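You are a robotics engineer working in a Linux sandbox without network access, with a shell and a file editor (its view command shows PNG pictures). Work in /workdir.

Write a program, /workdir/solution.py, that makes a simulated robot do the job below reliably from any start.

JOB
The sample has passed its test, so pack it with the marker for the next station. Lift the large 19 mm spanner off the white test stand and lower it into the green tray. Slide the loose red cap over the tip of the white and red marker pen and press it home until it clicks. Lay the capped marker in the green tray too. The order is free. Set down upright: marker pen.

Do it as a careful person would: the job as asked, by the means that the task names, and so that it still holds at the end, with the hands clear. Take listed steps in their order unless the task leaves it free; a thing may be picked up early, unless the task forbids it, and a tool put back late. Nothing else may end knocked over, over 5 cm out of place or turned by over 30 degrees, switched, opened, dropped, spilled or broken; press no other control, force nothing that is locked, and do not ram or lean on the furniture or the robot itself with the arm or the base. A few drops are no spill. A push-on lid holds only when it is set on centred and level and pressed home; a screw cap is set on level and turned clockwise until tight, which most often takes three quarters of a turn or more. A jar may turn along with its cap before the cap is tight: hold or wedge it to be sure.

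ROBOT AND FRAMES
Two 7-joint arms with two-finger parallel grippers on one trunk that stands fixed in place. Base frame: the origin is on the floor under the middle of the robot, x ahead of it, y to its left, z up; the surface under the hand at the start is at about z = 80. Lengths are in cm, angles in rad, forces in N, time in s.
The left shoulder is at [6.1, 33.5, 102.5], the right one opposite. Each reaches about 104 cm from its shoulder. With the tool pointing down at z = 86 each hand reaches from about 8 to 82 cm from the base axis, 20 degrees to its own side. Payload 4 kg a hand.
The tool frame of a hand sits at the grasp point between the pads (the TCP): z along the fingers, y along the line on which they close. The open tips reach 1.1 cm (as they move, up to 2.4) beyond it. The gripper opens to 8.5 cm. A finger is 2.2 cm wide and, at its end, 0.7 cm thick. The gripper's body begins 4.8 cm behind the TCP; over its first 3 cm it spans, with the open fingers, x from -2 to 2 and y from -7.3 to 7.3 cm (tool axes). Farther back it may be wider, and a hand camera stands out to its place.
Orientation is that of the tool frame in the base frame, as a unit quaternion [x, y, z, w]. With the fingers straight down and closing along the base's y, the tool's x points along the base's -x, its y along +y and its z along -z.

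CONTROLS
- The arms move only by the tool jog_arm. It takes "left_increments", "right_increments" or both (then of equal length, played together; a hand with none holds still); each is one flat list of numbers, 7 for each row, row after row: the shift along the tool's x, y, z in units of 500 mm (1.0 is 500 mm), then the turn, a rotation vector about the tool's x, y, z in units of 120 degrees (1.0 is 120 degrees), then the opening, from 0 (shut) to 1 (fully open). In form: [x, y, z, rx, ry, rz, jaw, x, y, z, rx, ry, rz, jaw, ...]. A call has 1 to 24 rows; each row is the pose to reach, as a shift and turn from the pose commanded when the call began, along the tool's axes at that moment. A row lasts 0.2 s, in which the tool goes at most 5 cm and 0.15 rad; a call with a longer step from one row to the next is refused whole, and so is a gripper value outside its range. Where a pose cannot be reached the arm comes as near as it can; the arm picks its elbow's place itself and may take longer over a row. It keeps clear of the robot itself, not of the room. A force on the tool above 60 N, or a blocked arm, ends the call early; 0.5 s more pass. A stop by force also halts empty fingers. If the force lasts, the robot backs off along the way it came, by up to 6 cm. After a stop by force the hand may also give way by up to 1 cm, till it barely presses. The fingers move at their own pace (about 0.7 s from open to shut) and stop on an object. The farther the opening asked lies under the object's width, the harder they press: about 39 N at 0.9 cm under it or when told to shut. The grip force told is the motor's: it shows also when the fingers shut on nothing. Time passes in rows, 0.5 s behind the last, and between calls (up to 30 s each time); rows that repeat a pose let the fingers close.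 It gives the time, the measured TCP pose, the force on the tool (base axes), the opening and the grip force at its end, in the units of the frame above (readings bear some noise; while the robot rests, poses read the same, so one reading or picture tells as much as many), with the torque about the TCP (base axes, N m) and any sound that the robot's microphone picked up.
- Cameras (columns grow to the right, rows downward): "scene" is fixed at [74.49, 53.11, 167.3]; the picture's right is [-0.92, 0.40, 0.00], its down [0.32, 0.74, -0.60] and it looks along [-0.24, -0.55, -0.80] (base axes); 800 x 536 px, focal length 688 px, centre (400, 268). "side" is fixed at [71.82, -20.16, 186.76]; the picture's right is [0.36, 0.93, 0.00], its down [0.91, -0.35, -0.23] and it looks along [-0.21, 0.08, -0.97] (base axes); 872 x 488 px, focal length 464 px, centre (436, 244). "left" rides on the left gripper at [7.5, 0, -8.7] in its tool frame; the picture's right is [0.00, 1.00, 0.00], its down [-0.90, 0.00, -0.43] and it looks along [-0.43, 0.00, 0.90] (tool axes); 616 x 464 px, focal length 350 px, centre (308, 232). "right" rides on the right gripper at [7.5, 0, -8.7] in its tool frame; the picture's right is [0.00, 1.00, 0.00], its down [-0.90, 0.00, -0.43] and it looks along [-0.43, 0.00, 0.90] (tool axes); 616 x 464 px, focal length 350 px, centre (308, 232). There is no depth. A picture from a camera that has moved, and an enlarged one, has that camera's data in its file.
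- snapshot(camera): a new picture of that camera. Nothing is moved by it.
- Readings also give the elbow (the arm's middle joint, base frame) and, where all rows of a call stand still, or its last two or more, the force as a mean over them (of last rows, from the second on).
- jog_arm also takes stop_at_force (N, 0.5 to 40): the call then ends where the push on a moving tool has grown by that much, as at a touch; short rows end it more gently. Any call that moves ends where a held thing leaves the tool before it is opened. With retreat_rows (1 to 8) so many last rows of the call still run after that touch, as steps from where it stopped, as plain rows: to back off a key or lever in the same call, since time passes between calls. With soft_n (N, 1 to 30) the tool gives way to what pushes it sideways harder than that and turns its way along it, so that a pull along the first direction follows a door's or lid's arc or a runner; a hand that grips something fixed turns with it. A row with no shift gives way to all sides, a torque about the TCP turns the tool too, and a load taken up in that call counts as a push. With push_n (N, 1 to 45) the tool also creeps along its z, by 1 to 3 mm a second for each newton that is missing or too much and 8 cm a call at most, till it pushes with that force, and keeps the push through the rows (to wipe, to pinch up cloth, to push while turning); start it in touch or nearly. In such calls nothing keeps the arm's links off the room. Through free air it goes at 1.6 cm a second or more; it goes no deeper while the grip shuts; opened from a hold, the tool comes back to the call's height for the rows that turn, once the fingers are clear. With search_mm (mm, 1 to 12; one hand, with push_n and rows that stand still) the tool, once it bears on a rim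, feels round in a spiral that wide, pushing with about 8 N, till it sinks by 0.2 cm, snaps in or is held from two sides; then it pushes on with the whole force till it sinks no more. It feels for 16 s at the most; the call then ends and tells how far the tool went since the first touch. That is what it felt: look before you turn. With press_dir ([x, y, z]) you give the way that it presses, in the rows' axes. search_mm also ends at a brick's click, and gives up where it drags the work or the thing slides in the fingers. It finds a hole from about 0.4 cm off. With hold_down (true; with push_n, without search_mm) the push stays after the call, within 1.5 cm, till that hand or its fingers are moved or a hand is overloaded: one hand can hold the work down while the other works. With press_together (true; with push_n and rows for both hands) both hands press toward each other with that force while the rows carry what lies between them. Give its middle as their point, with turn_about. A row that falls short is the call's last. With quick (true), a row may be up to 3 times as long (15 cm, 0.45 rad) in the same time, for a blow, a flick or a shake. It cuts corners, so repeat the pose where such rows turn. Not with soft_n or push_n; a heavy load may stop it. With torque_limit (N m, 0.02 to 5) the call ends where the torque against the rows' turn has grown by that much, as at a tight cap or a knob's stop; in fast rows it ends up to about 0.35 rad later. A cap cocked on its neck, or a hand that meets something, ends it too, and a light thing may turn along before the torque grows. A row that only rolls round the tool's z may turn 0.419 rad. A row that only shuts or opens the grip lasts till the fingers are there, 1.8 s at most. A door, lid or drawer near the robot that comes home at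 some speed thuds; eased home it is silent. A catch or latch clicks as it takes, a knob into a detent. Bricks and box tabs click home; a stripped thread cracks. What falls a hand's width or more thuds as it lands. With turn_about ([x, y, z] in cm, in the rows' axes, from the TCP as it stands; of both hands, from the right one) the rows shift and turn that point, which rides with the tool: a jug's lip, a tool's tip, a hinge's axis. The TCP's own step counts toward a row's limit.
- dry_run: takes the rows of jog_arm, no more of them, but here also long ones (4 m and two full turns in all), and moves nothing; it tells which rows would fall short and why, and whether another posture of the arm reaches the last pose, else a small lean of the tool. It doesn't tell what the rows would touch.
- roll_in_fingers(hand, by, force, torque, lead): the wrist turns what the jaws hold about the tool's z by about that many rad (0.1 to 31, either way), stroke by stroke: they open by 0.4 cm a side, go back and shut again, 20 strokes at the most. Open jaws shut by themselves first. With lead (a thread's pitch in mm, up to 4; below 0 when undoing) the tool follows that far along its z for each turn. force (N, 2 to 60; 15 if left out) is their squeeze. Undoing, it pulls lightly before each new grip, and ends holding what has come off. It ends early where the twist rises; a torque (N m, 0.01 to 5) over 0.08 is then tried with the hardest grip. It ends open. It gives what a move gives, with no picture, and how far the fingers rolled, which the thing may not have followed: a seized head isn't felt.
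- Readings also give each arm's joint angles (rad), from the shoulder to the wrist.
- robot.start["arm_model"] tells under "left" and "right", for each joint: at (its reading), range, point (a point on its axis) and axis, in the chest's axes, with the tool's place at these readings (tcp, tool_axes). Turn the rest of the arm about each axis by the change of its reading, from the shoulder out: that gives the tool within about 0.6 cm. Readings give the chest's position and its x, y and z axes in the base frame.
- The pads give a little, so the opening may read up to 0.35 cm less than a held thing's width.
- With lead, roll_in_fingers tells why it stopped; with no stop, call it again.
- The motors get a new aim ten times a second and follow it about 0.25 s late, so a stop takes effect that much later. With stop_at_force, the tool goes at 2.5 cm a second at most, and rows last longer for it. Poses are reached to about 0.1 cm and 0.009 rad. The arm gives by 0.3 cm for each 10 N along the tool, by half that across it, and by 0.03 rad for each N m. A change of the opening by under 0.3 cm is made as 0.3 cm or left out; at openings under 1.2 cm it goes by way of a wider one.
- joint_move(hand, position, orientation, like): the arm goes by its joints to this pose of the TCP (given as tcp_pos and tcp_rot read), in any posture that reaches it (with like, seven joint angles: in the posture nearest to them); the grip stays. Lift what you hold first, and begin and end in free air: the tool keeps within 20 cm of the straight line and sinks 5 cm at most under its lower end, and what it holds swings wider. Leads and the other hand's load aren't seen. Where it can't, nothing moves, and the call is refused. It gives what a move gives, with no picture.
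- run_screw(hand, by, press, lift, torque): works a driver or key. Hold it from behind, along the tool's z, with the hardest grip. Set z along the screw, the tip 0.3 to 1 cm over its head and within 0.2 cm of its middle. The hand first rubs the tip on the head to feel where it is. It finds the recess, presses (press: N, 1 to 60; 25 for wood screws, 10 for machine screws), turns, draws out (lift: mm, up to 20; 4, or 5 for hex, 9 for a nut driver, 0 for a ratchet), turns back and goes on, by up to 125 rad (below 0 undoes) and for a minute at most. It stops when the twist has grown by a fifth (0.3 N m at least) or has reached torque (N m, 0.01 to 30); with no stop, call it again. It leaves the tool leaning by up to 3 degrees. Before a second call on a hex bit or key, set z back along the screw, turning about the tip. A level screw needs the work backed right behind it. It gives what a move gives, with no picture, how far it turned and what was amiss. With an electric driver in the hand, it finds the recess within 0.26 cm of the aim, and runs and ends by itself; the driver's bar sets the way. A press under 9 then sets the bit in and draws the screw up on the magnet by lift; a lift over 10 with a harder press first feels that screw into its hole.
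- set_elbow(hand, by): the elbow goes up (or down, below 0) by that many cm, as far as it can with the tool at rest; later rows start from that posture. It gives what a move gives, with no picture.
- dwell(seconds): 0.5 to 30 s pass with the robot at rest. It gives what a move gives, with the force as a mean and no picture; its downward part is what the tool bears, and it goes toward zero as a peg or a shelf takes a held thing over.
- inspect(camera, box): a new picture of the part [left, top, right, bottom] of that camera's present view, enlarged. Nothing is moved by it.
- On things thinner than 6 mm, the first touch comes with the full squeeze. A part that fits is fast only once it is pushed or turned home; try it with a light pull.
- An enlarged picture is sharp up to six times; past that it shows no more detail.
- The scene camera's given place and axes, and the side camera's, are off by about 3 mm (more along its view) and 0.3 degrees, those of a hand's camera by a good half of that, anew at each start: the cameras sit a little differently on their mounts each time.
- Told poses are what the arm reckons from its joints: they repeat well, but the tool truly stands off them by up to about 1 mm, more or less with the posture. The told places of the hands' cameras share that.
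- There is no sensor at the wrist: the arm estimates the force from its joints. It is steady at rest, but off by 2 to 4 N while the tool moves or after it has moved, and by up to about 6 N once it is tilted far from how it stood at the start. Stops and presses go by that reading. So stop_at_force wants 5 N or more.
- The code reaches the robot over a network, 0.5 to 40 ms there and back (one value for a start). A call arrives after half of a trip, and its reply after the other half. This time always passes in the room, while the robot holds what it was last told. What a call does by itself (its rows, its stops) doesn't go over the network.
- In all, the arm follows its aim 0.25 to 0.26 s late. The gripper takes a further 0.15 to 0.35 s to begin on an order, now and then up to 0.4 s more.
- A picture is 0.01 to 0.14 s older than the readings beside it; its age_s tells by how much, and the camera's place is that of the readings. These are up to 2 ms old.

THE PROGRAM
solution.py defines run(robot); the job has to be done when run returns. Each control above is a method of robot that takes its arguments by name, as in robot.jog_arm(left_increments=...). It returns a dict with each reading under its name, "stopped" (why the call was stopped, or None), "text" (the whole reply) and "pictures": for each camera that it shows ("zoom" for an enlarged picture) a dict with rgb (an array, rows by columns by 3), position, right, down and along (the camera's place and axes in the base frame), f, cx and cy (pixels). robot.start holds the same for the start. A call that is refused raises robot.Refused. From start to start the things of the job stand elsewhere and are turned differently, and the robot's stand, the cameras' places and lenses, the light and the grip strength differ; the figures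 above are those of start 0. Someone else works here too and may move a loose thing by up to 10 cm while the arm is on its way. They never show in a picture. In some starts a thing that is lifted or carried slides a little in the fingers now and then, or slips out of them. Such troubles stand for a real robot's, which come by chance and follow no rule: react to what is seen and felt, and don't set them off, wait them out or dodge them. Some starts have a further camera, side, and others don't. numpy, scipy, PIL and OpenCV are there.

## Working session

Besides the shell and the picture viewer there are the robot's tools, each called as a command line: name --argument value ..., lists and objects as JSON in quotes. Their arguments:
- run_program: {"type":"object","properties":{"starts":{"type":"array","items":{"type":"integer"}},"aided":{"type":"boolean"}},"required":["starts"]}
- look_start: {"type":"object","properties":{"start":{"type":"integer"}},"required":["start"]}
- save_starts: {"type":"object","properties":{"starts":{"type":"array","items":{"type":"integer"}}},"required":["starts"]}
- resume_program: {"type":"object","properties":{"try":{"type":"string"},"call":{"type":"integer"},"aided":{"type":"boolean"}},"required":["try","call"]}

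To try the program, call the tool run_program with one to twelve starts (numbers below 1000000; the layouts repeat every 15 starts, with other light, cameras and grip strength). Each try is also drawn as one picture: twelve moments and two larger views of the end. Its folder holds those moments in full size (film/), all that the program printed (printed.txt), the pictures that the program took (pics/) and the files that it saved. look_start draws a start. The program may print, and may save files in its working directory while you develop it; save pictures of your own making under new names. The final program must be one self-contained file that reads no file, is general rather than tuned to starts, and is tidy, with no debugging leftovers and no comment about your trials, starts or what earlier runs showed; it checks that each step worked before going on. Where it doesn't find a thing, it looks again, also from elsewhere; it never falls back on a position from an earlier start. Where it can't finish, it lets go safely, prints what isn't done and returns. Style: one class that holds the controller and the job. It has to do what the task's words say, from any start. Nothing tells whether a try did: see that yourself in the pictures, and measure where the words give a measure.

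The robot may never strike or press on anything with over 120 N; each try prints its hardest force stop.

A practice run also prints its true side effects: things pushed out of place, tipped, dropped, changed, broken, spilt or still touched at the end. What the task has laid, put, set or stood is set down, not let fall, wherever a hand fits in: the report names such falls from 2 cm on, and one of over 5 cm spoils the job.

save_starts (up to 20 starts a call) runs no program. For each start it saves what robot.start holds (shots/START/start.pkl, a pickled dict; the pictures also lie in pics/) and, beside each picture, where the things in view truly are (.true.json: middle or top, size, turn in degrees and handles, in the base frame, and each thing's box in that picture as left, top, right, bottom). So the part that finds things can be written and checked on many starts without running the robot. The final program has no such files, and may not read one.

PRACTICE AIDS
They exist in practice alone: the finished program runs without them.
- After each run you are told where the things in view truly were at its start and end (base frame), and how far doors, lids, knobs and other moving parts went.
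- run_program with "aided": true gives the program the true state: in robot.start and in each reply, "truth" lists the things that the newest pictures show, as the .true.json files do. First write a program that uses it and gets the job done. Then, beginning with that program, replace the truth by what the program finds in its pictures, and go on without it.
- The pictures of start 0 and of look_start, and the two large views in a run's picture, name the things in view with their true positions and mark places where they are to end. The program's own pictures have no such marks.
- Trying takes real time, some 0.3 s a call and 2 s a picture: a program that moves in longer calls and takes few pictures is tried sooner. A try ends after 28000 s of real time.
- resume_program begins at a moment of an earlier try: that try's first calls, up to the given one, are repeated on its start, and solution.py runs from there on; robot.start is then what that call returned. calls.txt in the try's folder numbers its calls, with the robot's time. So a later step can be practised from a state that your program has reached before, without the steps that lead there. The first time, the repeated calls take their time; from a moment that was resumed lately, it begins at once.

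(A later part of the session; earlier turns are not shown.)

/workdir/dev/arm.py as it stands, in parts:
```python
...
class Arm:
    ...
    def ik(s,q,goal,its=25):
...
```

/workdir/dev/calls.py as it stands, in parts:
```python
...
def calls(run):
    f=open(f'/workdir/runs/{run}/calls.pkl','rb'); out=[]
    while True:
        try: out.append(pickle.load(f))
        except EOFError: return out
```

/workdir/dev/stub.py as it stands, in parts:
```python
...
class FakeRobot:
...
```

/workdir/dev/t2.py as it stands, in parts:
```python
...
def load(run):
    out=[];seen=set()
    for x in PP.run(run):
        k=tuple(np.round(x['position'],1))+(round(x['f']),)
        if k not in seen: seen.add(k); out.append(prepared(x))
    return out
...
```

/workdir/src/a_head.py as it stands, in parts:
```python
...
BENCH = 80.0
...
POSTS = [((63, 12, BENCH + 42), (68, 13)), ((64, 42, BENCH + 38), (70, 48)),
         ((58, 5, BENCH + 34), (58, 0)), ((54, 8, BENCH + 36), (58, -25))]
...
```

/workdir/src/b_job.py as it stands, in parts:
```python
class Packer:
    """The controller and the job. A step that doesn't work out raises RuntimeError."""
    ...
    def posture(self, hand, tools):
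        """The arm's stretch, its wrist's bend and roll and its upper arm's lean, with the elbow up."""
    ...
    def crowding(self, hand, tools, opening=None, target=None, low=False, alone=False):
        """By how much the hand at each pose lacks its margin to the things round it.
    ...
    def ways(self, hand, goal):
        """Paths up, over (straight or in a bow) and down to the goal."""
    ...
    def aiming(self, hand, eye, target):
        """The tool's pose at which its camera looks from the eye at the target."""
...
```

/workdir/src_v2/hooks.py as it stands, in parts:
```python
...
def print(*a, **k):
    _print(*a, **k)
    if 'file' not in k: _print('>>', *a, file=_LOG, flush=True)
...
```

```bash
cd /workdir; tail -c +29001 src/b_job.py
```

```text
ropped)
        bite = past + 0.55 * np.tan(np.radians(abs(lean)))
        costs = (((station - best_station) / 3) ** 2 + ((lean - best_lean) / 22) ** 2 + (roll / 16) ** 2
                 + (np.maximum(0.6 - bite, 0) / 0.3) ** 2 + np.take(heading_costs, flipped.astype(int)))
        return tools @ pose(np.outer(past - finger_tip(1.7), Z)), costs

    def close_in(self, hand, name, grasp):
        """Follow the thing with the camera down to just over it. Returns the grasp, or None if it moved."""
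        for standoff in (STANDOFF, 4.5):
            if standoff < STANDOFF:
                self.opening[hand] = 4.0
                self.move(hand, backed(grasp, standoff))
            before = self.rests[name]
            if not self.look_for(name, self.look(before[:3, 3], 20, [hand])):
                return None
            distance, angle = gap_between(before, self.rests[name])
            if distance > 1.2 or angle > 8:
                return None
            grasp = self.rests[name] @ inv(before) @ grasp
        return grasp

    def pick(self, hand, name, limit=25):
        """Lift a thing. Returns False if this hand has no good way to grip it."""
        if self.held[hand] and not self.put(hand, False):
            raise RuntimeError(f"the {hand} hand isn't free")
        for _ in range(5):
            self.find(name)
            self.make_way(OTHER[hand], self.rests[name][:3, 3])
            if name == "cap" and hand == "left" and not stands(self.rests[name]):
                self.find_mouth(hand)
            tools, costs = self.grasps(name)
            self.opening[hand] = 6.5
            index = self.approach(hand, tools, backed(tools, STANDOFF), costs, limit, opening=4.0, target=name)
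            if index is None:
                return False
            grasp = self.close_in(hand, name, tools[index])
            if grasp is not None:
                break
            self.move(hand, backed(tools[index], STANDOFF))
        else:
            raise RuntimeError(f"the {name} isn't found at rest")
        thing = self.rests.pop(name)
        self.lost[name] = thing[:3, 3]
        self.set_down.discard(name)
        self.failed.append(grasp)
        self.move(hand, backed(grasp, 4.5))
        rest = self.feel(hand, grasp)
        if rest > 0.7:
            raise RuntimeError(f"the fingers met something on their way to the {name}")
        self.move(hand, backed(grasp, rest + 0.15 * (rest > 0)))
        self.set_opening(hand, 0.0)
        if not 1.0 < self.now[hand + "_width"] < 2.3:
            self.set_opening(hand, 4.0)
            raise RuntimeError(f"the {hand} hand didn't get hold of the {name}")
        self.failed.pop()
        self.held[hand] = name
        self.note_grip(hand, thing)
        self.move(hand, raised(self.tool(hand), 2.5), 0.6)
        return True

    def let_go(self, hand, way=6):
        self.held[hand] = None
        self.set_opening(hand, 4.0)
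        self.move(hand, backed(self.tool(hand), way))

    def bench_spots(self, hand):
        """Poses for the held thing on the open bench within reach of both hands, with costs."""
        name = self.held[hand]
        cells, free = self.open_bench()
        places = cells[::2, ::2][free[::2, ::2] > 2.5]
        along_fingers = -self.grip[hand][2, 0]
        if name in ("cap", "pen") and along_fingers > (0.8 if name == "cap" else 0.3):
            rest = pose((0, 0, -ROUND[name][0][0])) @ turned(Y, -90)
        else:
            rest = pose((0, 0, LYING[name]))
        spots = (pose(places)[:, None] @ turned(Z, np.arange(0, 360, 15)) @ rest).reshape(-1, 4, 4)
        under = carried(spots, thing_balls(name)[:, :3])[..., :2] - AREA[0]
        room = ndimage.map_coordinates(free, np.moveaxis(under, -1, 0), order=1).min(axis=1)
        far = [np.maximum(norm((spots[:, :3, 3] - shoulder)[:, :2], axis=1) - 63, 0) / 4
               for shoulder in self.shoulder.values()]
        return spots, np.maximum(6 - room, 0) ** 2 / 8 + BARRED * (room < 1) + np.square(far).sum(axis=0)

    def near(self, name, points, distance):
        """By how much each set of points comes nearer than that to a thing, seen from above."""
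        if name not in self.rests:
            return 0
        balls = moved(self.rests[name], thing_balls(name))
        gaps = norm(points[..., None, :2] - balls[:, :2], axis=-1) - balls[:, 3]
        return np.maximum(distance - gaps.min(axis=(-2, -1)), 0)

    def tray_spots(self, hand):
        """Poses in the tray, with costs: the pen upright in a corner, the spanner across it."""
        floor = raised(self.rests["tray"], TRAY_FLOOR)
        if self.held[hand] == "pen":
            corners = np.array(list(product((-1, 1), (-1, 1), [0]))) * (TRAY - 3.8)
            spots = floor @ pose(corners)[:, None] @ turned(Z, np.arange(0, 360, 15)) @ turned(Y, -90)
            spots = raised(spots.reshape(-1, 4, 4), -ROUND["pen"][0][0])
            overhang = np.maximum(self.front + 2 - spots[:, 0, 3], 0)
            aside = (spots[:, 1, 3] - floor[1, 3]) / 30
            return spots, 1 - aside + 2 * overhang + self.near("spanner", spots[:, None, :3, 3], 4) ** 2
        spots = floor @ turned(Z, np.arange(0, 360, 2)) @ pose((-0.2, 0, LYING["spanner"]))
        points = carried(spots, OUTLINES["spanner"][0])
        room = self.tray_depth(points).min(axis=1)
        return spots, 6 * (room.max() - room) + BARRED * (room < 0.8) + self.near("pen", points, 5) ** 2

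    def put(self, hand, in_tray, limit=25):
        """Set the held thing down. Returns False if this hand can't reach a good place for it."""
        name, mate = self.held[hand], OTHER[hand]
        hover = TRAY[2] + 2.5 if in_tray else 3.5
        for looks in range(4):
            if in_tray:
                self.find("tray")
            before = self.tool(hand)
            spots, costs = self.tray_spots(hand) if in_tray else self.bench_spots(hand)
            tools = spots @ inv(self.grip[hand])
            index = self.approach(hand, tools, raised(tools, hover), costs + 1 + tools[:, 2, 2], limit + looks)
            if index is None:
                return False
            if looks and gap_between(before, self.tool(hand))[0] < 2.5:
                break
            if in_tray and not self.held[mate]:
                self.watch(mate, self.rests["tray"][:3, 3] + 4 * Z)
            pictures = self.look(self.held_pose(hand)[:3, 3], 26 if in_tray else 17)
            if name != "cap":
                self.look_in_hand(hand, pictures)
            if in_tray:
                self.look_for("tray", pictures)
        # Fingers that reach past the thing touch down before it does.
        balls = moved(tools[index], self.balls(hand))
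        goal = raised(tools[index], BENCH + in_tray * TRAY_FLOOR - (balls[:, 2] - balls[:, 3]).min())
        if self.feel(hand, raised(goal, 1.5)) > 0.3 or self.feel(hand, raised(goal, -2), 0.15) > 3.2:
            self.failed.append(tools[index])
            self.move(hand, raised(goal, hover))
            raise RuntimeError(f"the {name} met something on its way down")
        if not stands(spots[index]):
            self.move(hand, raised(self.tool(hand), 0.2))
        self.rests[name] = spots[index]
        self.set_down.add(name)
        self.let_go(hand, STANDOFF if in_tray else 6)
        if in_tray:
            self.look_for(name)
        return True

    def fetch(self, hand, name):
        """Get a thing into a hand; the other hand brings it nearer if need be."""
        mate = OTHER[hand]
        if self.held[hand] == name or self.held[mate] != name and self.pick(hand, name):
            return
        brought = (self.held[mate] == name or self.pick(mate, name)) and self.put(mate, False)
        if not (brought and self.pick(hand, name)):
            raise RuntimeError(f"the {name} is out of reach")

    # ---- Capping ----

    def meeting(self):
        """A pose for the marker low over the open bench, and the cap's roll about it."""
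        cells, free = self.open_bench()
        worth = np.minimum(free, 11) - 0.15 * norm(cells[..., :2] - (55, 0), axis=-1)
        places = []
        for _ in range(4):
            best = np.unravel_index(worth.argmax(), worth.shape)
            places.append((cells[best], worth[best]))
            worth[norm(cells - cells[best], axis=-1) < 5] = -BARRED
        rolls = turned(X, np.arange(0, 360, 15))
        marker_tool, cap_tool = inv(self.grip["right"]), pose((CAP_HOME, 0, 0)) @ inv(self.grip["left"])
        # Cameras at right angles see the joint best, and the hands must not meet.
        right = moved(marker_tool, hand_balls(4.0))
        lefts = [moved(tool, hand_balls(1.8)) for tool in rolls @ cap_tool]
        gaps = np.array([(cdist(right[:, :3], left[:, :3]) - right[:, 3:] - left[:, 3]).min() for left in lefts])
        pairs = 6 * rolls[:, 1, 1] ** 2 + 3 * np.maximum(2 - gaps, 0) ** 2
        steps = np.arange(len(rolls))
        stroke = pose(np.outer((0, 3.5, 7), X))[:, None]
        options = []
        for (place, worth), height, heading, rise in product(places, (7, 9, 12), range(60, 121, 15),
                                                             (20, 35, 45, 55)):
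            markers = pose(place + height * Z) @ turned(Z, heading) @ turned(Y, -rise) @ pose(-3 * X) @ rolls
            costs = {}
            for hand, tools in (("right", markers[None] @ marker_tool), ("left", markers @ stroke @ cap_tool)):
                crossed = np.maximum(18 - SIDE[hand] * (backed(tools, HAND)[..., 1, 3] - place[1]), 0) / 8
                costs[hand] = (self.strain(hand, tools) + 2 * (1 + tools[..., 2, 2]) ** 2 + crossed ** 2
                               + 30 * self.crowding(hand, tools, alone=True) ** 2 + self.misgiving(tools)
                               + self.crowding(hand, raised(tools, -2), alone=True) ** 2).max(axis=0)
            total = costs["right"][:, None] + costs["left"][(steps[:, None] + steps) % len(rolls)] + pairs
            roll, apart = np.unravel_index(total.argmin(), total.shape)
            options.append((total.min() + height / 6 - worth / 3, markers[roll], rolls[apart]))
        return min(options, key=lambda option: option[0])[1:]

    def cap_goal(self, roll, along):
        """The left tool's pose that puts the cap on the marker's axis, so far along it."""
        return self.held_pose("right") @ roll @ pose((along, 0, 0)) @ inv(self.grip["left"])

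    def cap_on_marker(self):
        """The cap's pose in the marker's frame."""
        return inv(self.held_pose("right")) @ self.held_pose("left")

    def sight_joint(self):
        """Let each hand's camera measure, against its own part, how the other part sits in its pads."""
        span = {"left": CAP_FRONT, "right": np.inf}
        for hand in ("right", "left"):
            mate, pictures = OTHER[hand], [self.snapshot(hand)]
            own, other = self.held_pose(hand), self.held_pose(mate)
            found = fit(self.held[hand], own, pictures, (0.4, 0.2, 0, 0, 0, 0), 0.25, span[hand])
            along, aside, _ = (inv(own) @ found)[:3, 3]
            seen = self.slid(mate, pictures, span[mate])
            if seen is None:
                return False
            seen = pose(-aside * own[:3, 1]) @ seen
            if hand == "right":
                self.note_grip(hand, own @ pose(along * X))
            else:
                seen = seen @ pose((inv(seen) @ other)[0, 3] * X)
            self.note_grip(mate, seen)
        return True

    def align(self, roll):
        """Bring the cap's mouth just before the nib, on the marker's axis. Returns whether it is there."""
        for gap in (2.2, 1.3, 1.3, 1.3, 1.3, 1.3):
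            self.move("left", self.cap_goal(roll, CAP_AT_NIB + gap))
            if self.sight_joint():
                cap = self.cap_on_marker()
                offset = norm((cap[:3, 3] + ROUND["cap"][0][0] * cap[:3, 0])[1:])
                if gap < 2 and offset < 0.15 and norm(cap[1:3, 0]) < np.radians(3):
                    self.move("left", self.cap_goal(roll, CAP_AT_NIB + 0.5))
                    return True
        return False

    def cap_marker(self):
        marker, roll = self.meeting()
        self.make_way("left", marker[:3, 3] - 8 * Y)
        self.failed.append(marker @ inv(self.grip["right"]))
        self.go("right", self.failed[-1])
        self.look_in_hand("right")
        self.go("left", self.cap_goal(roll, CAP_AT_NIB + 4))
        self.clicked = False
        for tries in range(4):
            if not self.align(roll) and tries < 2:
                continue
            self.feel("left", self.cap_goal(roll, CAP_HOME - 0.3), 0.25)
            push = dict(push_n=18 + 4 * tries, press_dir=(-self.grip["left"][:3, 0]).tolist())
            short = self.cap_on_marker()[0, 3] - CAP_HOME
            if short < 1:
                self.jog("left", [self.tool("left")] * 10, **push)
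            elif tries and short < 2.5:
                self.jog("left", [self.tool("left")] * 10, search_mm=3, **push)
            if self.clicked:
                break
            self.move("left", self.cap_goal(roll, CAP_AT_NIB + 3))
            self.look_in_hand("right")
        else:
            self.put("left", False)
            raise RuntimeError("the cap doesn't click home")
        self.capped = True
        self.held["left"] = "pen"
        self.grip["left"] = self.grip["left"] @ pose((-CAP_HOME, 0, 0))
        self.let_go("right")
        self.look_in_hand("left")
        self.park("right")

    # ---- The job ----

    def packed(self, name):
        if name not in self.set_down or name not in self.rests:
            return False
        thing = self.rests[name]
        points = carried(thing, thing_balls(name)[:, :3])
        settled = stands(thing) if name == "pen" else points[:, 2].max() < BENCH + 2.5
        return settled and self.tray_depth(points).min() > -0.3

    def pack_pen(self):
        if not self.capped:
            self.fetch("left", "cap")
            self.fetch("right", "marker")
            self.fetch("left", "cap")
            if all(self.held.values()):
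                self.cap_marker()
        if self.capped:
            self.fetch("left", "pen")
            if not (self.put("left", True) or self.put("left", False)):
                raise RuntimeError("there is no place for the marker")

    def pack_spanner(self):
        if "spanner" not in self.held.values():
            self.find("spanner")
            on_stand = self.rests["spanner"][2, 3] > PLATE_TOP
            if not (self.pick("left", "spanner", 5 if on_stand else 25) or self.pick("right", "spanner")
                    or self.pick("left", "spanner")):
                raise RuntimeError("the spanner is out of reach")
        hand = "left" if self.held["left"] == "spanner" else "right"
        if not (self.put(hand, True, 25 if hand == "left" else 6) or self.put(hand, False)):
            raise RuntimeError("there is no place for the spanner")

    def check_tray(self):
        """See where the tray, the pen and the spanner are now."""
        self.find("tray")
        self.park("right")
        middle = self.rests["tray"][:3, 3] + 4 * Z
        if not self.held["left"]:
            self.watch("left", middle, (42, 52))
        pictures = self.look(middle, 22)
        for name in ("tray", "pen", "spanner"):
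            if name in self.rests and not self.look_for(name, pictures):
                self.find(name)

    def attempt(self, step, *arguments):
        """Do a step; if it fails, tell why and draw the empty hands back."""
        try:
            step(*arguments)
        except (RuntimeError, self.robot.Refused) as trouble:
            print(f"Setback: {trouble}.")
            if step != self.draw_back:
                self.attempt(self.draw_back)

    def draw_back(self):
        for hand in SIDE:
            if not self.held[hand] and self.tool(hand)[2, 3] < BENCH + 8:
                self.move(hand, backed(self.tool(hand), 6))

    def empty_hands(self):
        for hand in SIDE:
            for _ in range(3):
                if self.held[hand]:
                    self.attempt(self.put, hand, False)

    def work(self):
        self.survey()
        for _ in range(3):
            for name, step in (("pen", self.pack_pen), ("spanner", self.pack_spanner)):
                for _ in range(6):
                    if not self.packed(name):
                        self.attempt(step)
                self.empty_hands()
            self.attempt(self.check_tray)
            if self.packed("pen") and self.packed("spanner"):
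                break
        for hand in SIDE:
            self.attempt(self.park, hand)
        undone = [text for text, done in (("the cap is not on the marker", self.capped),
                                          ("the marker does not stand in the tray", self.packed("pen")),
                                          ("the spanner does not lie in the tray", self.packed("spanner")))
                  if not done]
        print("Not done: " + "; ".join(undone) + "." if undone else "Done.")


def run(robot):
    Packer(robot).work()
```

```bash
cd /workdir; cat src/hooks.py; cat dev/build.sh; cat dev/stub.py; cat dev/arm.py; cat dev/calls.py; ls dev runs shots | head -120
```

```text
# ---------------- development hooks ----------------
import time as _time, traceback as _tb, pickle as _pickle
_LOG = open('log.txt', 'w'); _CALLS = open('calls.pkl', 'wb')
def _log(*a):
    print(*a, file=_LOG, flush=True)
def _show(T):
    return '(%.2f %.2f %.2f h%.1f e%.1f)' % (*T[:3, 3], np.degrees(np.arctan2(T[1, 0], T[0, 0])), np.degrees(np.arcsin(np.clip(T[2, 0], -1, 1))))
_TRUE = {}; _NAMES = {'marker': 'marker pen', 'pen': 'marker pen', 'cap': 'marker cap', 'spanner': 'spanner', 'tray': 'pass tray'}
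class _Spy:
    def __init__(s, robot): s.r = robot; s.start = robot.start; s.Refused = robot.Refused; s.n = 0; s.t = 0; s.pics = 0
    def __getattr__(s, name):
        def call(**kw):
            s.n += 1
            try: reply = getattr(s.r, name)(**kw)
            except s.r.Refused as e: _log('   REFUSED', name, e); raise
            s.t = reply.get('time_s', s.t)
            if name in ('jog_arm', 'joint_move', 'dry_run'):
                _pickle.dump((s.n, name, kw, {k: v for k, v in reply.items() if k not in ('pictures', 'truth')}), _CALLS); _CALLS.flush()
            if s.n > 520: raise SystemError('too many calls')
            if name in ('snapshot', 'inspect'):
                s.pics += 1
                for t in reply.get('truth') or []:
                    if 'centre' in t: _TRUE[t['name']] = (t['centre'], t.get('yaw'), t.get('tilt'), s.n)
            extra = [l for l in reply['text'].split('\n') if l and not l.startswith(('left_', 'right_', 'chest', 'time_s', 'left joints allow', 'right joints allow', 'stops so far'))]
            opts = {k: v for k, v in kw.items() if 'increments' not in k}
            if name == 'jog_arm' and (extra or opts):
                h = 'left' if 'left_increments' in kw else 'right'
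                _log('   #%d jog' % s.n, h, list(opts), reply[h + '_tcp_pos'], 'F', reply[h + '_contact_force'], 'w', reply[h + '_width'], ' | '.join(extra).replace('the force on the tool changed by as much as was asked','touch').split('; the commanded')[0][:170])
            if name == 'dry_run' and 'short' in reply['text']: _log('   #%d dry' % s.n, __import__('re').sub(r'row [\d, ]+ \(', '(', reply['text'])[:130].replace('\n', ' | '))
            return reply
        return call
def _wrap(name, after):
    plain = getattr(Packer, name)
    def wrapped(self, *a, **k):
        t0 = _time.process_time()
        result = plain(self, *a, **k)
        _log('#%d %.0fs %s' % (self.robot.n, self.robot.t, name), after(self, result, *a, **k), 'cpu %.1f' % (_time.process_time() - t0))
        return result
    setattr(Packer, name, wrapped)
_LAST = []
_match = match
def match(name, poses, pictures, *a):
    r = _match(name, poses, pictures, *a)
    if len(poses) in (1, 3): _LAST.extend(np.round(r, 2).tolist())
    return r
def _scores():
    r = list(_LAST)[-4:]; _LAST.clear(); return r
_wrap('search', lambda s, r, name, pics, *a: f"{name} {_show(s.rests[name]) if r else 'NOT SEEN'} {_scores()} n{len(pics)} true {_TRUE.get(_NAMES[name])}")
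_wrap('look_in_hand', lambda s, r, hand, *a: f"{hand} {r} grip {_show(s.grip[hand])} at {_show(s.held_pose(hand))} {_scores()} true {_TRUE.get(_NAMES[s.held[hand]])}")
_wrap('close_in', lambda s, r, hand, name, g: f"{hand} {name} " + ('None' if r is None else 'tool %s z %s in thing %s crowd %.2f' % (_show(r), np.round(r[:3, 2], 2), np.round((inv(s.rests[name]) @ r)[:3, 3], 2), s.crowding(hand, r[None], 4.0, name, True)[0])))
_wrap('find_mouth', lambda s, r, hand: f"{_show(s.rests['cap'])} true {_TRUE.get('marker cap')}")
_hol = hollowness
def hollowness(c, p):
    r = _hol(c, p); _log('   hollow %.2f' % r, np.round(carried(inv(c), p['position'][None])[0])); return r
_wrap('pick', lambda s, r, hand, name, *a: f"{hand} {name} {r} " + (f"grip {_show(s.grip[hand])} w {s.now[hand + '_width']}" if r else ''))
_wrap('put', lambda s, r, hand, tray, *a: f"{hand} tray={tray} {r} " + ' '.join(f'{k}{_show(v)}' for k, v in s.rests.items()))
_wrap('meeting', lambda s, r: f"{_show(r[0])} right z {np.round((r[0] @ inv(s.grip['right']))[:3, 2], 2)} left z {np.round((r[0] @ r[1] @ inv(s.grip['left']))[:3, 2], 2)}")
_wrap('sight_joint', lambda s, r: f"{r} {np.round(s.cap_on_marker()[:3, 3], 2)} tilt {np.round(np.degrees(s.cap_on_marker()[1:3, 0]), 1)} L {_show(s.grip['left'])} R {_show(s.grip['right'])} {_scores()}")
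_wrap('cap_marker', lambda s, r: '')
_wrap('survey', lambda s, r: (_pickle.dump({k: v for k, v in s.__dict__.items() if k in ('bare', 'field', 'pad', 'rests')}, open('map.pkl', 'wb')), f'pad {s.pad}')[1])
_print = print
def print(*a, **k):
    _print(*a, **k)
    if 'file' not in k: _print('>>', *a, file=_LOG, flush=True)
def run(robot):
    spy = _Spy(robot)
    try: Packer(spy).work()
    except Exception: print(_tb.format_exc()[-1200:])
    print('calls', spy.n, 'pictures', spy.pics, 'time', spy.t)
#!/bin/sh
cd /workdir
cat src/a_head.py src/b_job.py > solution.py
[ "$1" = dev ] && cat src/hooks.py $2 >> solution.py
python3 -m py_compile solution.py && wc -l solution.py
import sys,pickle,json,glob,time
sys.path.insert(0,'/workdir/dev')
from t2 import *
exec(open('/workdir/src/b_job.py').read())
class FakeRobot:
    class Refused(Exception): pass
    def __init__(s,start): s.start=pickle.load(open(f'/workdir/shots/{start%15}/start.pkl','rb'))
    def dry_run(s,**k): return {'text':''}
def stub(run):
    s=int(run.split('start')[1])
    p=Packer(FakeRobot(s)); p.now=dict(p.now)
    p.__dict__.update(pickle.load(open(f'/workdir/runs/{run}/map.pkl','rb')))
    cells=level_grid(1.0,BENCH)[:,:,0]
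    p.front=cells[np.argmax(p.bare.sum(axis=1)>15),0,0]
    return p
def settool(p,hand,T):
    p.now[hand+'_tcp_pos']=T[:3,3].tolist(); p.now[hand+'_tcp_rot']=Rotation.from_matrix(T[:3,:3]).as_quat().tolist()
def toolof(p,hand,x):
    f=p.first_pictures[hand]; a=pose(x['position']); a[:3,:3]=x['axes']; b=pose(f['position']); b[:3,:3]=f['axes']
    return a@inv(b)@p.first_tools[hand]
import numpy as np
from scipy.spatial.transform import Rotation
def rot(a,t):
    K=np.array([[0,-a[2],a[1]],[a[2],0,-a[0]],[-a[1],a[0],0]]); return np.eye(3)+np.sin(t)*K+(1-np.cos(t))*K@K
def logR(R):
    v=np.array([R[2,1]-R[1,2],R[0,2]-R[2,0],R[1,0]-R[0,1]])/2; s=np.linalg.norm(v); c=(np.trace(R)-1)/2
    return v*(np.arctan2(s,c)/s if s>1e-9 else 1)
class Arm:
    def __init__(s,start,hand):
        m=start['arm_model'][hand]; s.at=np.array(m['at']); s.lo,s.hi=np.array(m['range']).T
        s.p=np.array(m['point'])+start['chest position']; s.a=np.array(m['axis']); s.a/=np.linalg.norm(s.a,axis=1)[:,None]
        s.T0=np.eye(4); s.T0[:3,:3]=Rotation.from_quat(start[hand+'_tcp_rot']).as_matrix(); s.T0[:3,3]=start[hand+'_tcp_pos']
        s.q=s.at.copy(); s.G=0.08
    def fk(s,q):
        R=np.eye(3); t=np.zeros(3); P=np.zeros((7,3)); A=np.zeros((7,3))
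        for i in range(7):
            P[i]=R@s.p[i]+t; A[i]=R@s.a[i]; R=R@rot(s.a[i],q[i]-s.at[i]); t=P[i]-R@s.p[i]
        T=np.eye(4); T[:3,:3]=R@s.T0[:3,:3]; T[:3,3]=R@s.T0[:3,3]+t
        return T,P,A
    def ik(s,q,goal,its=25):
        q=q.copy()
        for it in range(its):
            T,P,A=s.fk(q)
            e=np.r_[(goal[:3,3]-T[:3,3])/30,logR(goal[:3,:3]@T[:3,:3].T)]
            if it and abs(e).max()<3e-4: break
            J=np.vstack([np.cross(A,T[:3,3]-P).T/30,A.T])
            w=np.ones(7)
            for _ in range(2):
                Jw=J*w; K=Jw.T@np.linalg.inv(Jw@Jw.T+0.03**2*np.eye(6)); dq=w*(K@e)
                hit=((q+dq>s.hi)&(dq>0))|((q+dq<s.lo)&(dq<0))
                if not hit.any(): break
                w[hit]=0
            if it==0:
                n=np.linalg.svd(J)[2][-1]; u=(2*q-s.lo-s.hi)/(s.hi-s.lo)
                dq+=n*np.clip(-s.G*(n@(u+3*u**7)),-.08,.08)
            q=np.clip(q+dq*min(1,.3/max(abs(dq).max(),1e-9)),s.lo,s.hi)
        T=s.fk(q)[0]
        return q,np.linalg.norm(goal[:3,3]-T[:3,3]),np.linalg.norm(logR(goal[:3,:3]@T[:3,:3].T))
if __name__=='__main__':
    import pickle,sys; from calls import calls
    from t2 import pose
    for G in (0,0.03,0.1,0.3):
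      errs=[]
      for run in ('015_start9','016_start10','015_start6'):
        st=pickle.load(open(f"/workdir/shots/{int(run.split('start')[1])}/start.pkl",'rb')); arms={h:Arm(st,h) for h in('left','right')}; now=st
        for n,name,kw,r in calls(run):
            if name!='jog_arm': continue
            h='left' if 'left_increments' in kw else 'right'; a=arms[h]; a.G=G; q=np.array(now[h+'_joint angles']); base=a.fk(q)[0]
            rows=np.reshape(kw[h+'_increments'],(-1,7))
            if len(rows)>8 and not r['stopped']:
                for row in rows: q=a.ik(q,base@pose(row[:3]*50,row[3:6]*np.radians(120)))[0]
                errs.append(np.linalg.norm(a.fk(q)[1][3]-r[h+'_elbow']))
            now=r
      print(G,np.percentile(errs,[50,75,90,100]).round(1))
import pickle
def calls(run):
    f=open(f'/workdir/runs/{run}/calls.pkl','rb'); out=[]
    while True:
        try: out.append(pickle.load(f))
        except EOFError: return out
dev:
arm.py
base.py
base2.py
build.sh
calls.py
ed.py
m.png
m2.png
m_scene0.png
m_scene1.png
m_scene2.png
maps.py
mont.py
per.py
pics.py
pl.py
sp_test.py
stub.py
t1.py
t2.py
t3.py
t4.py
tab.py
tri.py

runs:
002_start0
003_start0
004_start0
005_start0
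006_start0
007_start0
007_start1
008_start0
008_start1
008_start2
008_start3
008_start4
008_start5
009_start0
009_start1
009_start11
009_start13
009_start4
009_start7
010_start0
011_start0
012_start0
013_start1
013_start2
013_start3
013_start4
013_start5
013_start6
014_start0
014_start2
014_start6
015_start0
015_start6
015_start9
016_start1
016_start10
016_start11
016_start13
016_start3
016_start8

shots:
0
1
10
11
12
13
14
2
3
4
5
6
7
8
9
```

```bash
cd /workdir; cat dev/t2.py dev/ed.py; cat runs/016_start1/log.txt | cut -c1-250; python3 - <<E
import pickle,numpy as np
for s in range(15):
    st=pickle.load(open(f'shots/{s}/start.pkl','rb'))
    print(s,[ (st[h+'_tcp_pos'],np.round(st[h+'_tcp_rot'],2).tolist(),st[h+'_joint angles'][6]) for h in('left','right')], list(st['pictures']))
E
```

```text
import sys,time,json,glob; sys.path.insert(0,'/workdir/dev')
exec(open('/workdir/src/a_head.py').read())
import pics as PP
def truth(s):
    out={}
    for f in glob.glob(f'/workdir/shots/{s%15}/pics/*.true.json'):
        for t in json.load(open(f))['things']:
            if 'centre' in t: out[t['name']]=t
            elif t['name']=='pass tray': out.setdefault('pass tray',dict(t,centre=t['top']))
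    return out
def show(T): return '%.2f %.2f %.2f yaw %.1f el %.1f'%(*T[:3,3],np.degrees(np.arctan2(T[1,0],T[0,0])),np.degrees(np.arcsin(np.clip(T[2,0],-1,1))))
def load(run):
    out=[];seen=set()
    for x in PP.run(run):
        k=tuple(np.round(x['position'],1))+(round(x['f']),)
        if k not in seen: seen.add(k); out.append(prepared(x))
    return out
if __name__=='__main__':
  for s in map(int,sys.argv[2:]):
    pcs=load(f'009_start{s}'); tr=truth(s)
    print('start',s,len(pcs))
    for name,key in (('cap','marker cap'),('marker','marker pen'),('tray','pass tray'),('spanner','spanner')):
        if name[0] not in sys.argv[1]: continue
        t0=time.time()
        if name=='cap': G=[pose(b)@turned(Y,-90) for b in patches(pcs,RED,82.2)]; sp=(0,.4,.4,0,0,0); reach=.4
        if name=='marker': G=[pose(b)@turned(Z,a)@pose((5.5,0,0)) for b in patches(pcs,RED,80.9) for a in range(0,360,5)]; sp=(.4,.4,0,0,0,3); reach=.4
        if name=='tray': G=[pose((b[0],b[1],80))@turned(Z,a) for b in patches(pcs,GREEN,83) for a in range(0,180,15)]; sp=(2.5,2.5,0,0,0,8); reach=2
        if name=='spanner': G=[g for h in (80.8,82.5,84.2,85.9) for g in spanner_guesses(pcs,h)]; sp=(.4,.3,.5,0,0,1.5); reach=.3
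        G=np.array(G); t1=time.time()
        sc=match(name,G,pcs,reach); t2=time.time()
        keep=[]
        for i in np.argsort(-sc):
            if all(norm(G[i][:3,3]-G[k][:3,3])>5 or abs(G[i][:3,0]@G[k][:3,0])<.8 for k in keep): keep.append(i)
            if len(keep)==3: break
        print(' ',name,len(G),'true',*[tr.get(key,{}).get(k) for k in('centre','yaw')],'t %.1f %.1f'%(t1-t0,t2-t1))
        for i in keep[:2]:
            t0=time.time(); T=fit(name,G[i],pcs,sp,reach)
            print('     %.2f'%sc[i],show(T),'%.2f'%match(name,T[None],pcs)[0],np.round([match(name,T[None],[x])[0] for x in pcs],2),'%.1fs'%(time.time()-t0))
def draw(x,items,crop=None,k=2):
    im=cv2.resize(x['rgb'],None,fx=k,fy=k,interpolation=cv2.INTER_CUBIC); allp=[]
    for name,T in items:
        pts=OUTLINES[name][0]
        if name in ROUND:
            eye=carried(inv(T),x['position'][None])[0]; T=T@pose(turn=np.arctan2(-eye[1],eye[2])*X); pts=pts*np.where(np.isclose(pts[:,0],np.clip(eye[0],ROUND[name][0][0],ROUND[name][-1][1]))[:,None],(1,1,-1),1)
        for u in project(x,carried(T,pts)):
            if np.isfinite(u).all(): cv2.circle(im,tuple(int(round(v)) for v in (u+.5)*k-.5),2,(0,0,255) if name!='cap' else (255,255,0),-1); allp.append(u)
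    if crop and allp:
        c=(np.min(allp,0)+np.max(allp,0))/2*k; h=crop*k
        im=cv2.getRectSubPix(im,(int(2*h),int(2*h)),tuple(map(float,c)))
    return im
def pic(run,n): return prepared(PP.load(glob.glob(f'/workdir/runs/{run}/pics/{n:03d}_*.png')[0]))
def sub(f,a,b,n=1):
    s=open(f).read(); assert s.count(a)==n,(a,s.count(a)); open(f,'w').write(s.replace(a,b))
A='/workdir/src/a_head.py'; B='/workdir/src/b_job.py'; H='/workdir/src/hooks.py'
   #8 dry right hand would fall short: (row 21: joint 6, 7 at its end (1 is at the shoulder); short by 1.2 cm and 2.845 rad; another posture
   #9 dry right hand would fall short: (row 21: joint 6, 7 at its end (1 is at the shoulder); short by 1.3 cm and 2.897 rad; another posture
   #10 dry right hand would fall short: (row 21: joint 6, 7 at its end (1 is at the shoulder); short by 0.9 cm and 2.88 rad; another posture 
   #11 dry right hand would fall short: (row 20: joint 6, 7 at its end (1 is at the shoulder); short by 2.0 cm and 2.915 rad; another posture
   #12 dry right hand would fall short: (row 21: joint 6, 7 at its end (1 is at the shoulder); short by 1.2 cm and 2.845 rad; another posture
   #13 dry right hand would fall short: (row 21: joint 6, 7 at its end (1 is at the shoulder); short by 1.3 cm and 2.897 rad; another posture
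   #14 dry right hand would fall short: (row 21: joint 6, 7 at its end (1 is at the shoulder); short by 0.9 cm and 2.88 rad; another posture 
   #15 dry right hand would fall short: (row 20: joint 6, 7 at its end (1 is at the shoulder); short by 2.0 cm and 2.915 rad; another posture
>> Traceback (most recent call last):
  File "solution.py", line 1329, in run
    try: Packer(spy).work()
         ~~~~~~~~~~~~~~~~^^
  File "solution.py", line 1240, in work
    self.survey()
    ~~~~~~~~~~~^^
  File "solution.py", line 1298, in wrapped
    result = plain(self, *a, **k)
  File "solution.py", line 855, in survey
    pictures = [self.first_pictures[hand] for hand in SIDE] + self.sweep(POSTS[:1])
                                                              ~~~~~~~~~~^^^^^^^^^^^
  File "solution.py", line 730, in sweep
    self.take_post(hand, eye, target)
    ~~~~~~~~~~~~~~^^^^^^^^^^^^^^^^^^^
  File "solution.py", line 709, in take_post
    self.go(hand, goal)
    ~~~~~~~^^^^^^^^^^^^
  File "solution.py", line 625, in go
    raise RuntimeError(f"the {hand} hand has no free way")
RuntimeError: the right hand has no free way

>> calls 15 pictures 2 time 9.3
0 [([44.64, 10.8, 109.88], [0.0, 1.0, 0.0, -0.0], 2.491), ([47.56, -26.36, 106.74], [0.0, 1.0, 0.0, 0.0], 2.545)] ['scene', 'right', 'left', 'side']
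1 [([41.99, 18.9, 110.32], [-0.0, 1.0, 0.0, 0.0], 2.358), ([33.11, -54.82, 110.88], [0.0, 1.0, 0.0, 0.0], -2.445)] ['scene', 'right', 'left', 'side']
2 [([43.47, 14.84, 107.45], [0.0, 1.0, 0.0, -0.0], 2.51), ([39.75, -23.17, 111.84], [0.0, 1.0, 0.0, 0.0], 2.367)] ['scene', 'right', 'left', 'side']
3 [([42.13, 18.5, 106.9], [0.0, 1.0, 0.0, 0.0], 2.595), ([42.38, -63.34, 104.39], [0.0, 1.0, 0.0, 0.0], -2.33)] ['scene', 'right', 'left', 'side']
4 [([43.82, 13.88, 109.53], [0.0, 1.0, 0.0, -0.0], 2.538), ([50.23, -29.98, 104.61], [0.0, 1.0, 0.0, 0.0], 2.487)] ['scene', 'right', 'left', 'side']
5 [([44.23, 12.39, 104.51], [0.0, 1.0, 0.0, 0.0], 2.456), ([29.21, -58.9, 109.29], [0.0, 1.0, 0.0, 0.0], -2.302)] ['scene', 'right', 'left', 'side']
6 [([36.83, 7.6, 113.66], [0.0, 1.0, 0.0, 0.0], 2.468), ([46.51, -28.17, 106.56], [0.0, 1.0, 0.0, 0.0], 2.461)] ['scene', 'right', 'left', 'side']
7 [([42.31, 18.09, 106.71], [0.0, 1.0, -0.0, 0.0], 2.484), ([48.22, -25.15, 104.96], [0.0, 1.0, 0.0, 0.0], 2.566)] ['scene', 'right', 'left', 'side']
8 [([44.67, 10.89, 107.51], [0.0, 1.0, 0.0, 0.0], 2.466), ([28.07, -59.79, 105.85], [0.0, 1.0, 0.0, 0.0], -2.244)] ['scene', 'right', 'left', 'side']
9 [([44.02, 13.33, 109.07], [0.0, 1.0, 0.0, 0.0], 2.525), ([47.76, -25.94, 104.71], [0.0, 1.0, 0.0, 0.0], 2.482)] ['scene', 'right', 'left', 'side']
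10 [([45.38, 7.25, 110.3], [0.0, 1.0, 0.0, 0.0], 2.456), ([47.46, -26.56, 108.77], [0.0, 1.0, 0.0, 0.0], 2.44)] ['scene', 'right', 'left', 'side']
11 [([44.88, 9.92, 112.88], [0.0, 1.0, 0.0, -0.0], 2.499), ([38.58, -25.04, 112.4], [0.0, 1.0, 0.0, 0.0], 2.423)] ['scene', 'right', 'left', 'side']
12 [([42.43, 17.76, 108.53], [0.0, 1.0, 0.0, 0.0], 2.611), ([30.92, -57.36, 111.36], [0.0, 1.0, 0.0, -0.0], -2.368)] ['scene', 'right', 'left', 'side']
13 [([49.87, 21.65, 105.59], [-0.0, 1.0, 0.0, 0.0], 2.599), ([39.81, -23.04, 109.9], [0.0, 1.0, 0.0, 0.0], 2.515)] ['scene', 'right', 'left', 'side']
14 [([44.34, 12.17, 111.59], [0.0, 1.0, 0.0, 0.0], 2.531), ([39.49, -23.52, 113.96], [-0.0, 1.0, -0.0, 0.0], 2.379)] ['scene', 'right', 'left', 'side']
```

```bash
cd /workdir/dev; sed -i 's/s.G=0.08/s.G=0.0/' arm.py; cat > t5.py <<'E'
from stub import *
from arm import Arm
p=Packer(FakeRobot(1)); hand='right'
a=Arm(p.robot.start,hand)
mirror=(1,-1,1); eye,target=POSTS[0]
goal=p.aiming(hand,np.multiply(eye,mirror),np.multiply((*target,BENCH),mirror))
print(np.round(goal,2))
for i,path in enumerate(p.ways(hand,goal)):
    q=a.q.copy(); worst=0
    for T in path:
        q,d,r=a.ik(q,T); worst=max(worst,r)
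    cr=p.crowding(hand,path)
    if i%5==0 or worst>0.1: print(i,len(path),'crowd %.1f'%(3*(cr**2).sum()),'roll',np.round(p.posture(hand,path)[2][::4],1),'worst %.2f'%worst,np.round(q,1))
    if i>14: break
E
python3 t5.py
```

```text
[[ 8.1000e-01  2.9000e-01  5.1000e-01  6.1480e+01]
 [ 2.8000e-01 -9.5000e-01  1.1000e-01 -1.3070e+01]
 [ 5.2000e-01  6.0000e-02 -8.5000e-01  1.1073e+02]
 [ 0.0000e+00  0.0000e+00  0.0000e+00  1.0000e+00]]
0 31 crowd 106.0 roll [2.5 2.2 1.8 1.5 1.2 0.9 0.6 0.2] worst 0.00 [ 0.1  0.3 -0.5  1.5  0.4  0.9 -0.3]
5 31 crowd 106.0 roll [2.5 2.2 1.8 1.5 1.2 0.9 0.6 0.2] worst 0.00 [ 0.1  0.3 -0.5  1.5  0.4  0.9 -0.3]
10 33 crowd 171.8 roll [2.5 2.2 1.9 1.6 1.3 1.  0.6 0.3 0.2] worst 0.00 [ 0.1  0.3 -0.5  1.5  0.4  0.9 -0.3]
15 33 crowd 171.8 roll [2.5 2.2 1.9 1.6 1.3 1.  0.6 0.3 0.2] worst 0.00 [ 0.1  0.3 -0.5  1.5  0.4  0.9 -0.3]
```

```bash
cd /workdir/dev; python3 - <<'E'
from calls import calls
import numpy as np
np.set_printoptions(linewidth=200,suppress=True)
for n,name,kw,r in calls('016_start1'):
    if n==8:
        print(np.round(np.reshape(kw['right_increments'],(-1,7))[16:],2)); print(r['text'])
E
```

```text
[[-0.26  0.75  0.    0.24 -0.12 -1.23  1.  ]
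 [-0.3   0.77  0.    0.27 -0.12 -1.28  1.  ]
 [-0.38  0.79  0.    0.32 -0.1  -1.39  1.  ]
 [-0.43  0.8   0.    0.35 -0.08 -1.44  1.  ]
 [-0.47  0.81  0.   -0.37  0.06  1.42  1.  ]
 [-0.57  0.84  0.   -0.37  0.02  1.3   1.  ]
 [-0.57  0.84  0.   -0.37  0.02  1.3   1.  ]]
right hand would fall short: row 21, 22, 23 (row 21: joint 6, 7 at its end (1 is at the shoulder); short by 1.2 cm and 2.845 rad; another posture of the arm reaches the last pose)
```

```bash
cd /workdir; grep -v ' dry \|stop_at_force' runs/016_start13/log.txt | cut -c1-200 | tail -62
```

```text
#133 213s search spanner (58.23 -2.14 83.46 h-89.7 e3.6) [0.24, 0.31, 0.26, 0.1] n1 true ([58.0, -0.7, 80.5], -90.0, 0, 133) cpu 2.1
#133 213s close_in left spanner None cpu 2.2
>> Setback: the spanner isn't found at rest.
#137 217s search spanner (58.23 -0.85 81.64 h-89.8 e2.3) [0.33, 0.24, 0.25, 0.17] n1 true ([58.0, -0.7, 80.5], -90.0, 0, 137) cpu 2.1
#137 217s close_in left spanner None cpu 2.1
#141 222s search spanner (58.20 -2.21 83.49 h-89.7 e3.2) [0.23, 0.3, 0.25, 0.09] n1 true ([58.0, -0.7, 80.5], -90.0, 0, 141) cpu 2.0
#141 222s close_in left spanner None cpu 2.1
#145 226s search spanner (58.26 -3.17 84.79 h-89.5 e3.8) [0.23, 0.24, 0.24, 0.12] n1 true ([58.0, -0.7, 80.5], -90.0, 0, 145) cpu 2.1
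#145 226s close_in left spanner None cpu 2.2
#149 230s search spanner (58.18 -0.61 80.50 h-89.8 e0.0) [0.21, 0.25, 0.25, 0.2] n1 true ([58.0, -0.7, 80.5], -90.0, 0, 149) cpu 1.9
#149 230s close_in left spanner None cpu 2.0
#153 234s search spanner (58.26 -2.12 83.13 h-89.6 e2.5) [0.22, 0.31, 0.22, 0.27] n1 true ([58.0, -0.7, 80.5], -90.0, 0, 153) cpu 2.3
#153 234s close_in left spanner None cpu 2.4
>> Setback: the spanner isn't found at rest.
#157 238s search spanner (58.24 -3.34 84.96 h-89.7 e4.1) [0.23, 0.23, 0.25, 0.14] n1 true ([58.0, -0.7, 80.5], -90.0, 0, 157) cpu 2.2
#157 238s close_in left spanner None cpu 2.3
#161 243s search spanner (58.17 -0.67 80.50 h-89.9 e0.0) [0.19, 0.26, 0.26, 0.17] n1 true ([58.0, -0.7, 80.5], -90.0, 0, 161) cpu 2.2
#161 243s close_in left spanner None cpu 2.2
#165 247s search spanner (58.24 -2.04 83.28 h-89.7 e3.5) [0.22, 0.31, 0.31, 0.27] n1 true ([58.0, -0.7, 80.5], -90.0, 0, 165) cpu 2.2
#165 247s close_in left spanner None cpu 2.2
#169 252s search spanner (58.24 -3.32 85.08 h-89.7 e4.2) [0.24, 0.24, 0.26, 0.18] n1 true ([58.0, -0.7, 80.5], -90.0, 0, 169) cpu 2.2
#169 252s close_in left spanner None cpu 2.3
#173 256s search spanner (58.18 -0.65 80.50 h-90.0 e0.0) [0.2, 0.26, 0.26, 0.17] n1 true ([58.0, -0.7, 80.5], -90.0, 0, 173) cpu 2.4
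#173 256s close_in left spanner None cpu 2.5
>> Setback: the spanner isn't found at rest.
#177 261s search spanner (58.24 -2.00 82.96 h-89.6 e2.2) [0.22, 0.32, 0.32, 0.27] n1 true ([58.0, -0.7, 80.5], -90.0, 0, 177) cpu 2.2
#177 261s close_in left spanner None cpu 2.2
#181 265s search spanner (58.21 -3.20 84.47 h-89.9 e2.8) [0.23, 0.23, 0.25, 0.25] n1 true ([58.0, -0.7, 80.5], -90.0, 0, 181) cpu 2.1
#181 265s close_in left spanner None cpu 2.2
#185 269s search spanner (58.19 -0.61 80.50 h-90.1 e0.0) [0.2, 0.25, 0.25, 0.2] n1 true ([58.0, -0.7, 80.5], -90.0, 0, 185) cpu 2.3
#185 269s close_in left spanner None cpu 2.3
#189 274s search spanner (58.25 -1.93 82.92 h-89.7 e2.4) [0.21, 0.22, 0.32, 0.25] n1 true ([58.0, -0.7, 80.5], -90.0, 0, 189) cpu 2.1
#189 274s close_in left spanner None cpu 2.1
#193 278s search spanner (58.17 -0.68 80.50 h-90.0 e0.0) [0.23, 0.23, 0.25, 0.25] n1 true ([58.0, -0.7, 80.5], -90.0, 0, 193) cpu 2.2
#193 278s close_in left spanner None cpu 2.2
>> Setback: the spanner isn't found at rest.
#197 282s search spanner (58.21 -2.05 83.29 h-89.6 e3.1) [0.2, 0.2, 0.3, 0.25] n1 true ([58.0, -0.7, 80.5], -90.0, 0, 197) cpu 2.1
#197 282s close_in left spanner None cpu 2.2
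#201 286s search spanner (58.19 -0.61 80.50 h-90.0 e0.0) [0.24, 0.24, 0.25, 0.24] n1 true ([58.0, -0.7, 80.5], -90.0, 0, 201) cpu 2.1
#201 286s close_in left spanner None cpu 2.2
#205 291s search spanner (58.24 -1.07 81.60 h-89.7 e0.8) [0.33, 0.3, 0.33, 0.27] n1 true ([58.0, -0.7, 80.5], -90.0, 0, 205) cpu 2.1
#207 295s search spanner (58.24 -0.98 81.65 h-89.7 e1.0) [0.25, 0.22, 0.09, 0.11] n1 true ([58.0, -0.7, 80.5], -90.0, 0, 207) cpu 2.3
#207 295s close_in left spanner tool (58.24 -0.95 83.60 h-89.7 e1.0) z [ 0.   -0.02 -1.  ] in thing [ 0.   -0.    1.95] crowd 0.00 cpu 4.5
>> Setback: the left hand didn't get hold of the spanner.
#216 309s search tray (71.36 32.67 80.00 h162.1 e0.0) [0.26, 0.26, 0.26, 0.11] n1 true ([71.0, 32.5, 83.0], 160.0, 0, 216) cpu 0.4
#216 309s search pen (63.99 42.24 86.30 h100.9 e90.0) [0.31, 0.31, 0.16, 0.16] n1 true ([63.8, 41.9, 86.3], -89.0, 0, 216) cpu 0.5
#222 315s search spanner (58.16 -0.74 80.50 h-90.5 e0.0) [0.23, 0.23, 0.14, 0.11] n2 true ([58.0, -0.7, 80.5], -90.0, 0, 222) cpu 2.5
#227 326s search spanner (58.10 0.01 81.86 h-89.5 e-1.5) [0.23, 0.32, 0.18, 0.17] n1 true ([58.0, -0.7, 80.5], -90.0, 0, 227) cpu 2.1
#227 326s close_in left spanner None cpu 2.2
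#231 330s search spanner (58.08 -0.09 82.07 h-89.6 e-2.8) [0.33, 0.19, 0.22, 0.2] n1 true ([58.0, -0.7, 80.5], -90.0, 0, 231) cpu 2.3
#233 334s search spanner (58.07 -0.45 81.65 h-89.7 e-2.6) [0.31, 0.2, 0.31, 0.22] n1 true ([58.0, -0.7, 80.5], -90.0, 0, 233) cpu 2.2
#233 334s close_in left spanner tool (58.07 -0.48 82.26 h90.3 e2.6) z [-0.    0.04 -1.  ] in thing [0.   0.   0.61] crowd 0.00 cpu 4.6
#238 343s pick left spanner True grip (-0.03 0.00 0.92 h-180.0 e0.2) w 1.56 cpu 7.4
#245 354s look_in_hand left True grip (-0.22 0.00 1.52 h-180.0 e-2.0) at (71.37 32.74 88.79 h-165.8 e2.0) [0.27, 0.27, 0.27] true ([71.3, 32.6, 88.2], -166.0, 2, 245) cpu 0.5
#245 354s search tray (71.29 32.59 80.00 h161.4 e0.0) [0.18, 0.1, 0.1, 0.18] n2 true ([71.0, 32.5, 83.0], 160.0, 0, 245) cpu 0.8
#255 370s search spanner (71.64 32.90 80.90 h-166.3 e0.0) [0.29, 0.17, 0.15, 0.29] n2 true ([71.3, 32.6, 80.9], -167.0, 0, 255) cpu 2.7
#255 370s put left tray=True True pen(63.99 42.24 86.30 h100.9 e90.0) tray(71.29 32.59 80.00 h161.4 e0.0) spanner(71.64 32.90 80.90 h-166.3 e0.0) cpu 4.8
#260 379s search tray (71.46 32.62 80.00 h159.5 e0.0) [0.26, 0.26, 0.27, 0.1] n1 true ([71.1, 32.5, 83.0], 160.0, 0, 260) cpu 0.4
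#260 379s search pen (64.12 42.18 86.30 h100.9 e90.0) [0.32, 0.32, 0.2, 0.2] n1 true ([63.9, 41.9, 86.3], -89.0, 0, 260) cpu 0.5
#260 379s search spanner (71.86 32.83 80.90 h-166.2 e0.0) [0.34, 0.34, 0.34, 0.16] n1 true ([71.3, 32.6, 80.9], -167.0, 0, 260) cpu 2.2
>> Done.
>> calls 262 pictures 64 time 385.4
```

```bash
cd /workdir/dev; cat pl.py; ls ../runs/016_start13/pics | sed -n 28,50p | tr '\n' ' '; grep -n 'search spanner' ../runs/016_start13/log.txt | head -12 | cut -c1-170
```

```text
import sys,glob,json,os,numpy as np
run=sys.argv[1]; lo,hi=int(sys.argv[2]),int(sys.argv[3])
for f in sorted(glob.glob(f'/workdir/runs/{run}/pics/*.png'),key=lambda f:int(os.path.basename(f).split('_')[0])):
    n=int(os.path.basename(f).split('_')[0])
    if lo<=n<=hi:
        j=json.load(open(f[:-3]+'json')); print(os.path.basename(f)[:-4],np.round(j['position']),np.round(j['along'],1),round(j['f']),end=' | ')
039_right.png 049_right.json 049_right.png 055_right.json 055_right.png 056_left.json 056_left.png 058_right.json 058_right.png 059_left.json 059_left.png 065_right.json 065_right.png 067_right.json 067_right.png 068_left.json 068_left.png 070_right.json 070_right.png 071_left.json 071_left.png 080_left.json 080_left.png 4:#14 19s search spanner (83.70 -28.01 85.65 h-82.1 e0.0) [0.26, 0.14, 0.26, 0.13] n6 true ([83.2, -27.9, 85.6], -82.0, 0, 14) cpu 12.7
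37:#92 154s search spanner (83.04 -27.90 85.65 h-82.8 e0.0) [0.23, 0.16, 0.11, 0.09] n1 true ([83.2, -27.9, 85.6], -82.0, 0, 92) cpu 2.2
38:#94 158s search spanner (83.10 -27.87 85.65 h-82.8 e0.0) [0.2, 0.13, 0.12, 0.12] n1 true ([83.2, -27.9, 85.6], -82.0, 0, 94) cpu 2.4
48:#117 195s search spanner (58.18 -2.30 83.71 h-89.9 e4.3) [0.22, 0.22, 0.3, 0.26] n1 true ([58.0, -0.7, 80.5], -90.0, 0, 117) cpu 2.3
50:#121 200s search spanner (58.15 -0.70 80.50 h-90.0 e0.0) [0.22, 0.25, 0.24, 0.18] n1 true ([58.0, -0.7, 80.5], -90.0, 0, 121) cpu 2.1
52:#125 204s search spanner (58.23 -2.05 83.28 h-89.6 e3.6) [0.22, 0.32, 0.32, 0.28] n1 true ([58.0, -0.7, 80.5], -90.0, 0, 125) cpu 2.3
54:#129 208s search spanner (58.21 -0.87 81.58 h-89.7 e1.5) [0.32, 0.32, 0.24, 0.19] n1 true ([58.0, -0.7, 80.5], -90.0, 0, 129) cpu 2.5
56:#133 213s search spanner (58.23 -2.14 83.46 h-89.7 e3.6) [0.24, 0.31, 0.26, 0.1] n1 true ([58.0, -0.7, 80.5], -90.0, 0, 133) cpu 2.1
59:#137 217s search spanner (58.23 -0.85 81.64 h-89.8 e2.3) [0.33, 0.24, 0.25, 0.17] n1 true ([58.0, -0.7, 80.5], -90.0, 0, 137) cpu 2.1
61:#141 222s search spanner (58.20 -2.21 83.49 h-89.7 e3.2) [0.23, 0.3, 0.25, 0.09] n1 true ([58.0, -0.7, 80.5], -90.0, 0, 141) cpu 2.0
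63:#145 226s search spanner (58.26 -3.17 84.79 h-89.5 e3.8) [0.23, 0.24, 0.24, 0.12] n1 true ([58.0, -0.7, 80.5], -90.0, 0, 145) cpu 2.1
65:#149 230s search spanner (58.18 -0.61 80.50 h-89.8 e0.0) [0.21, 0.25, 0.25, 0.2] n1 true ([58.0, -0.7, 80.5], -90.0, 0, 149) cpu 1.9
```

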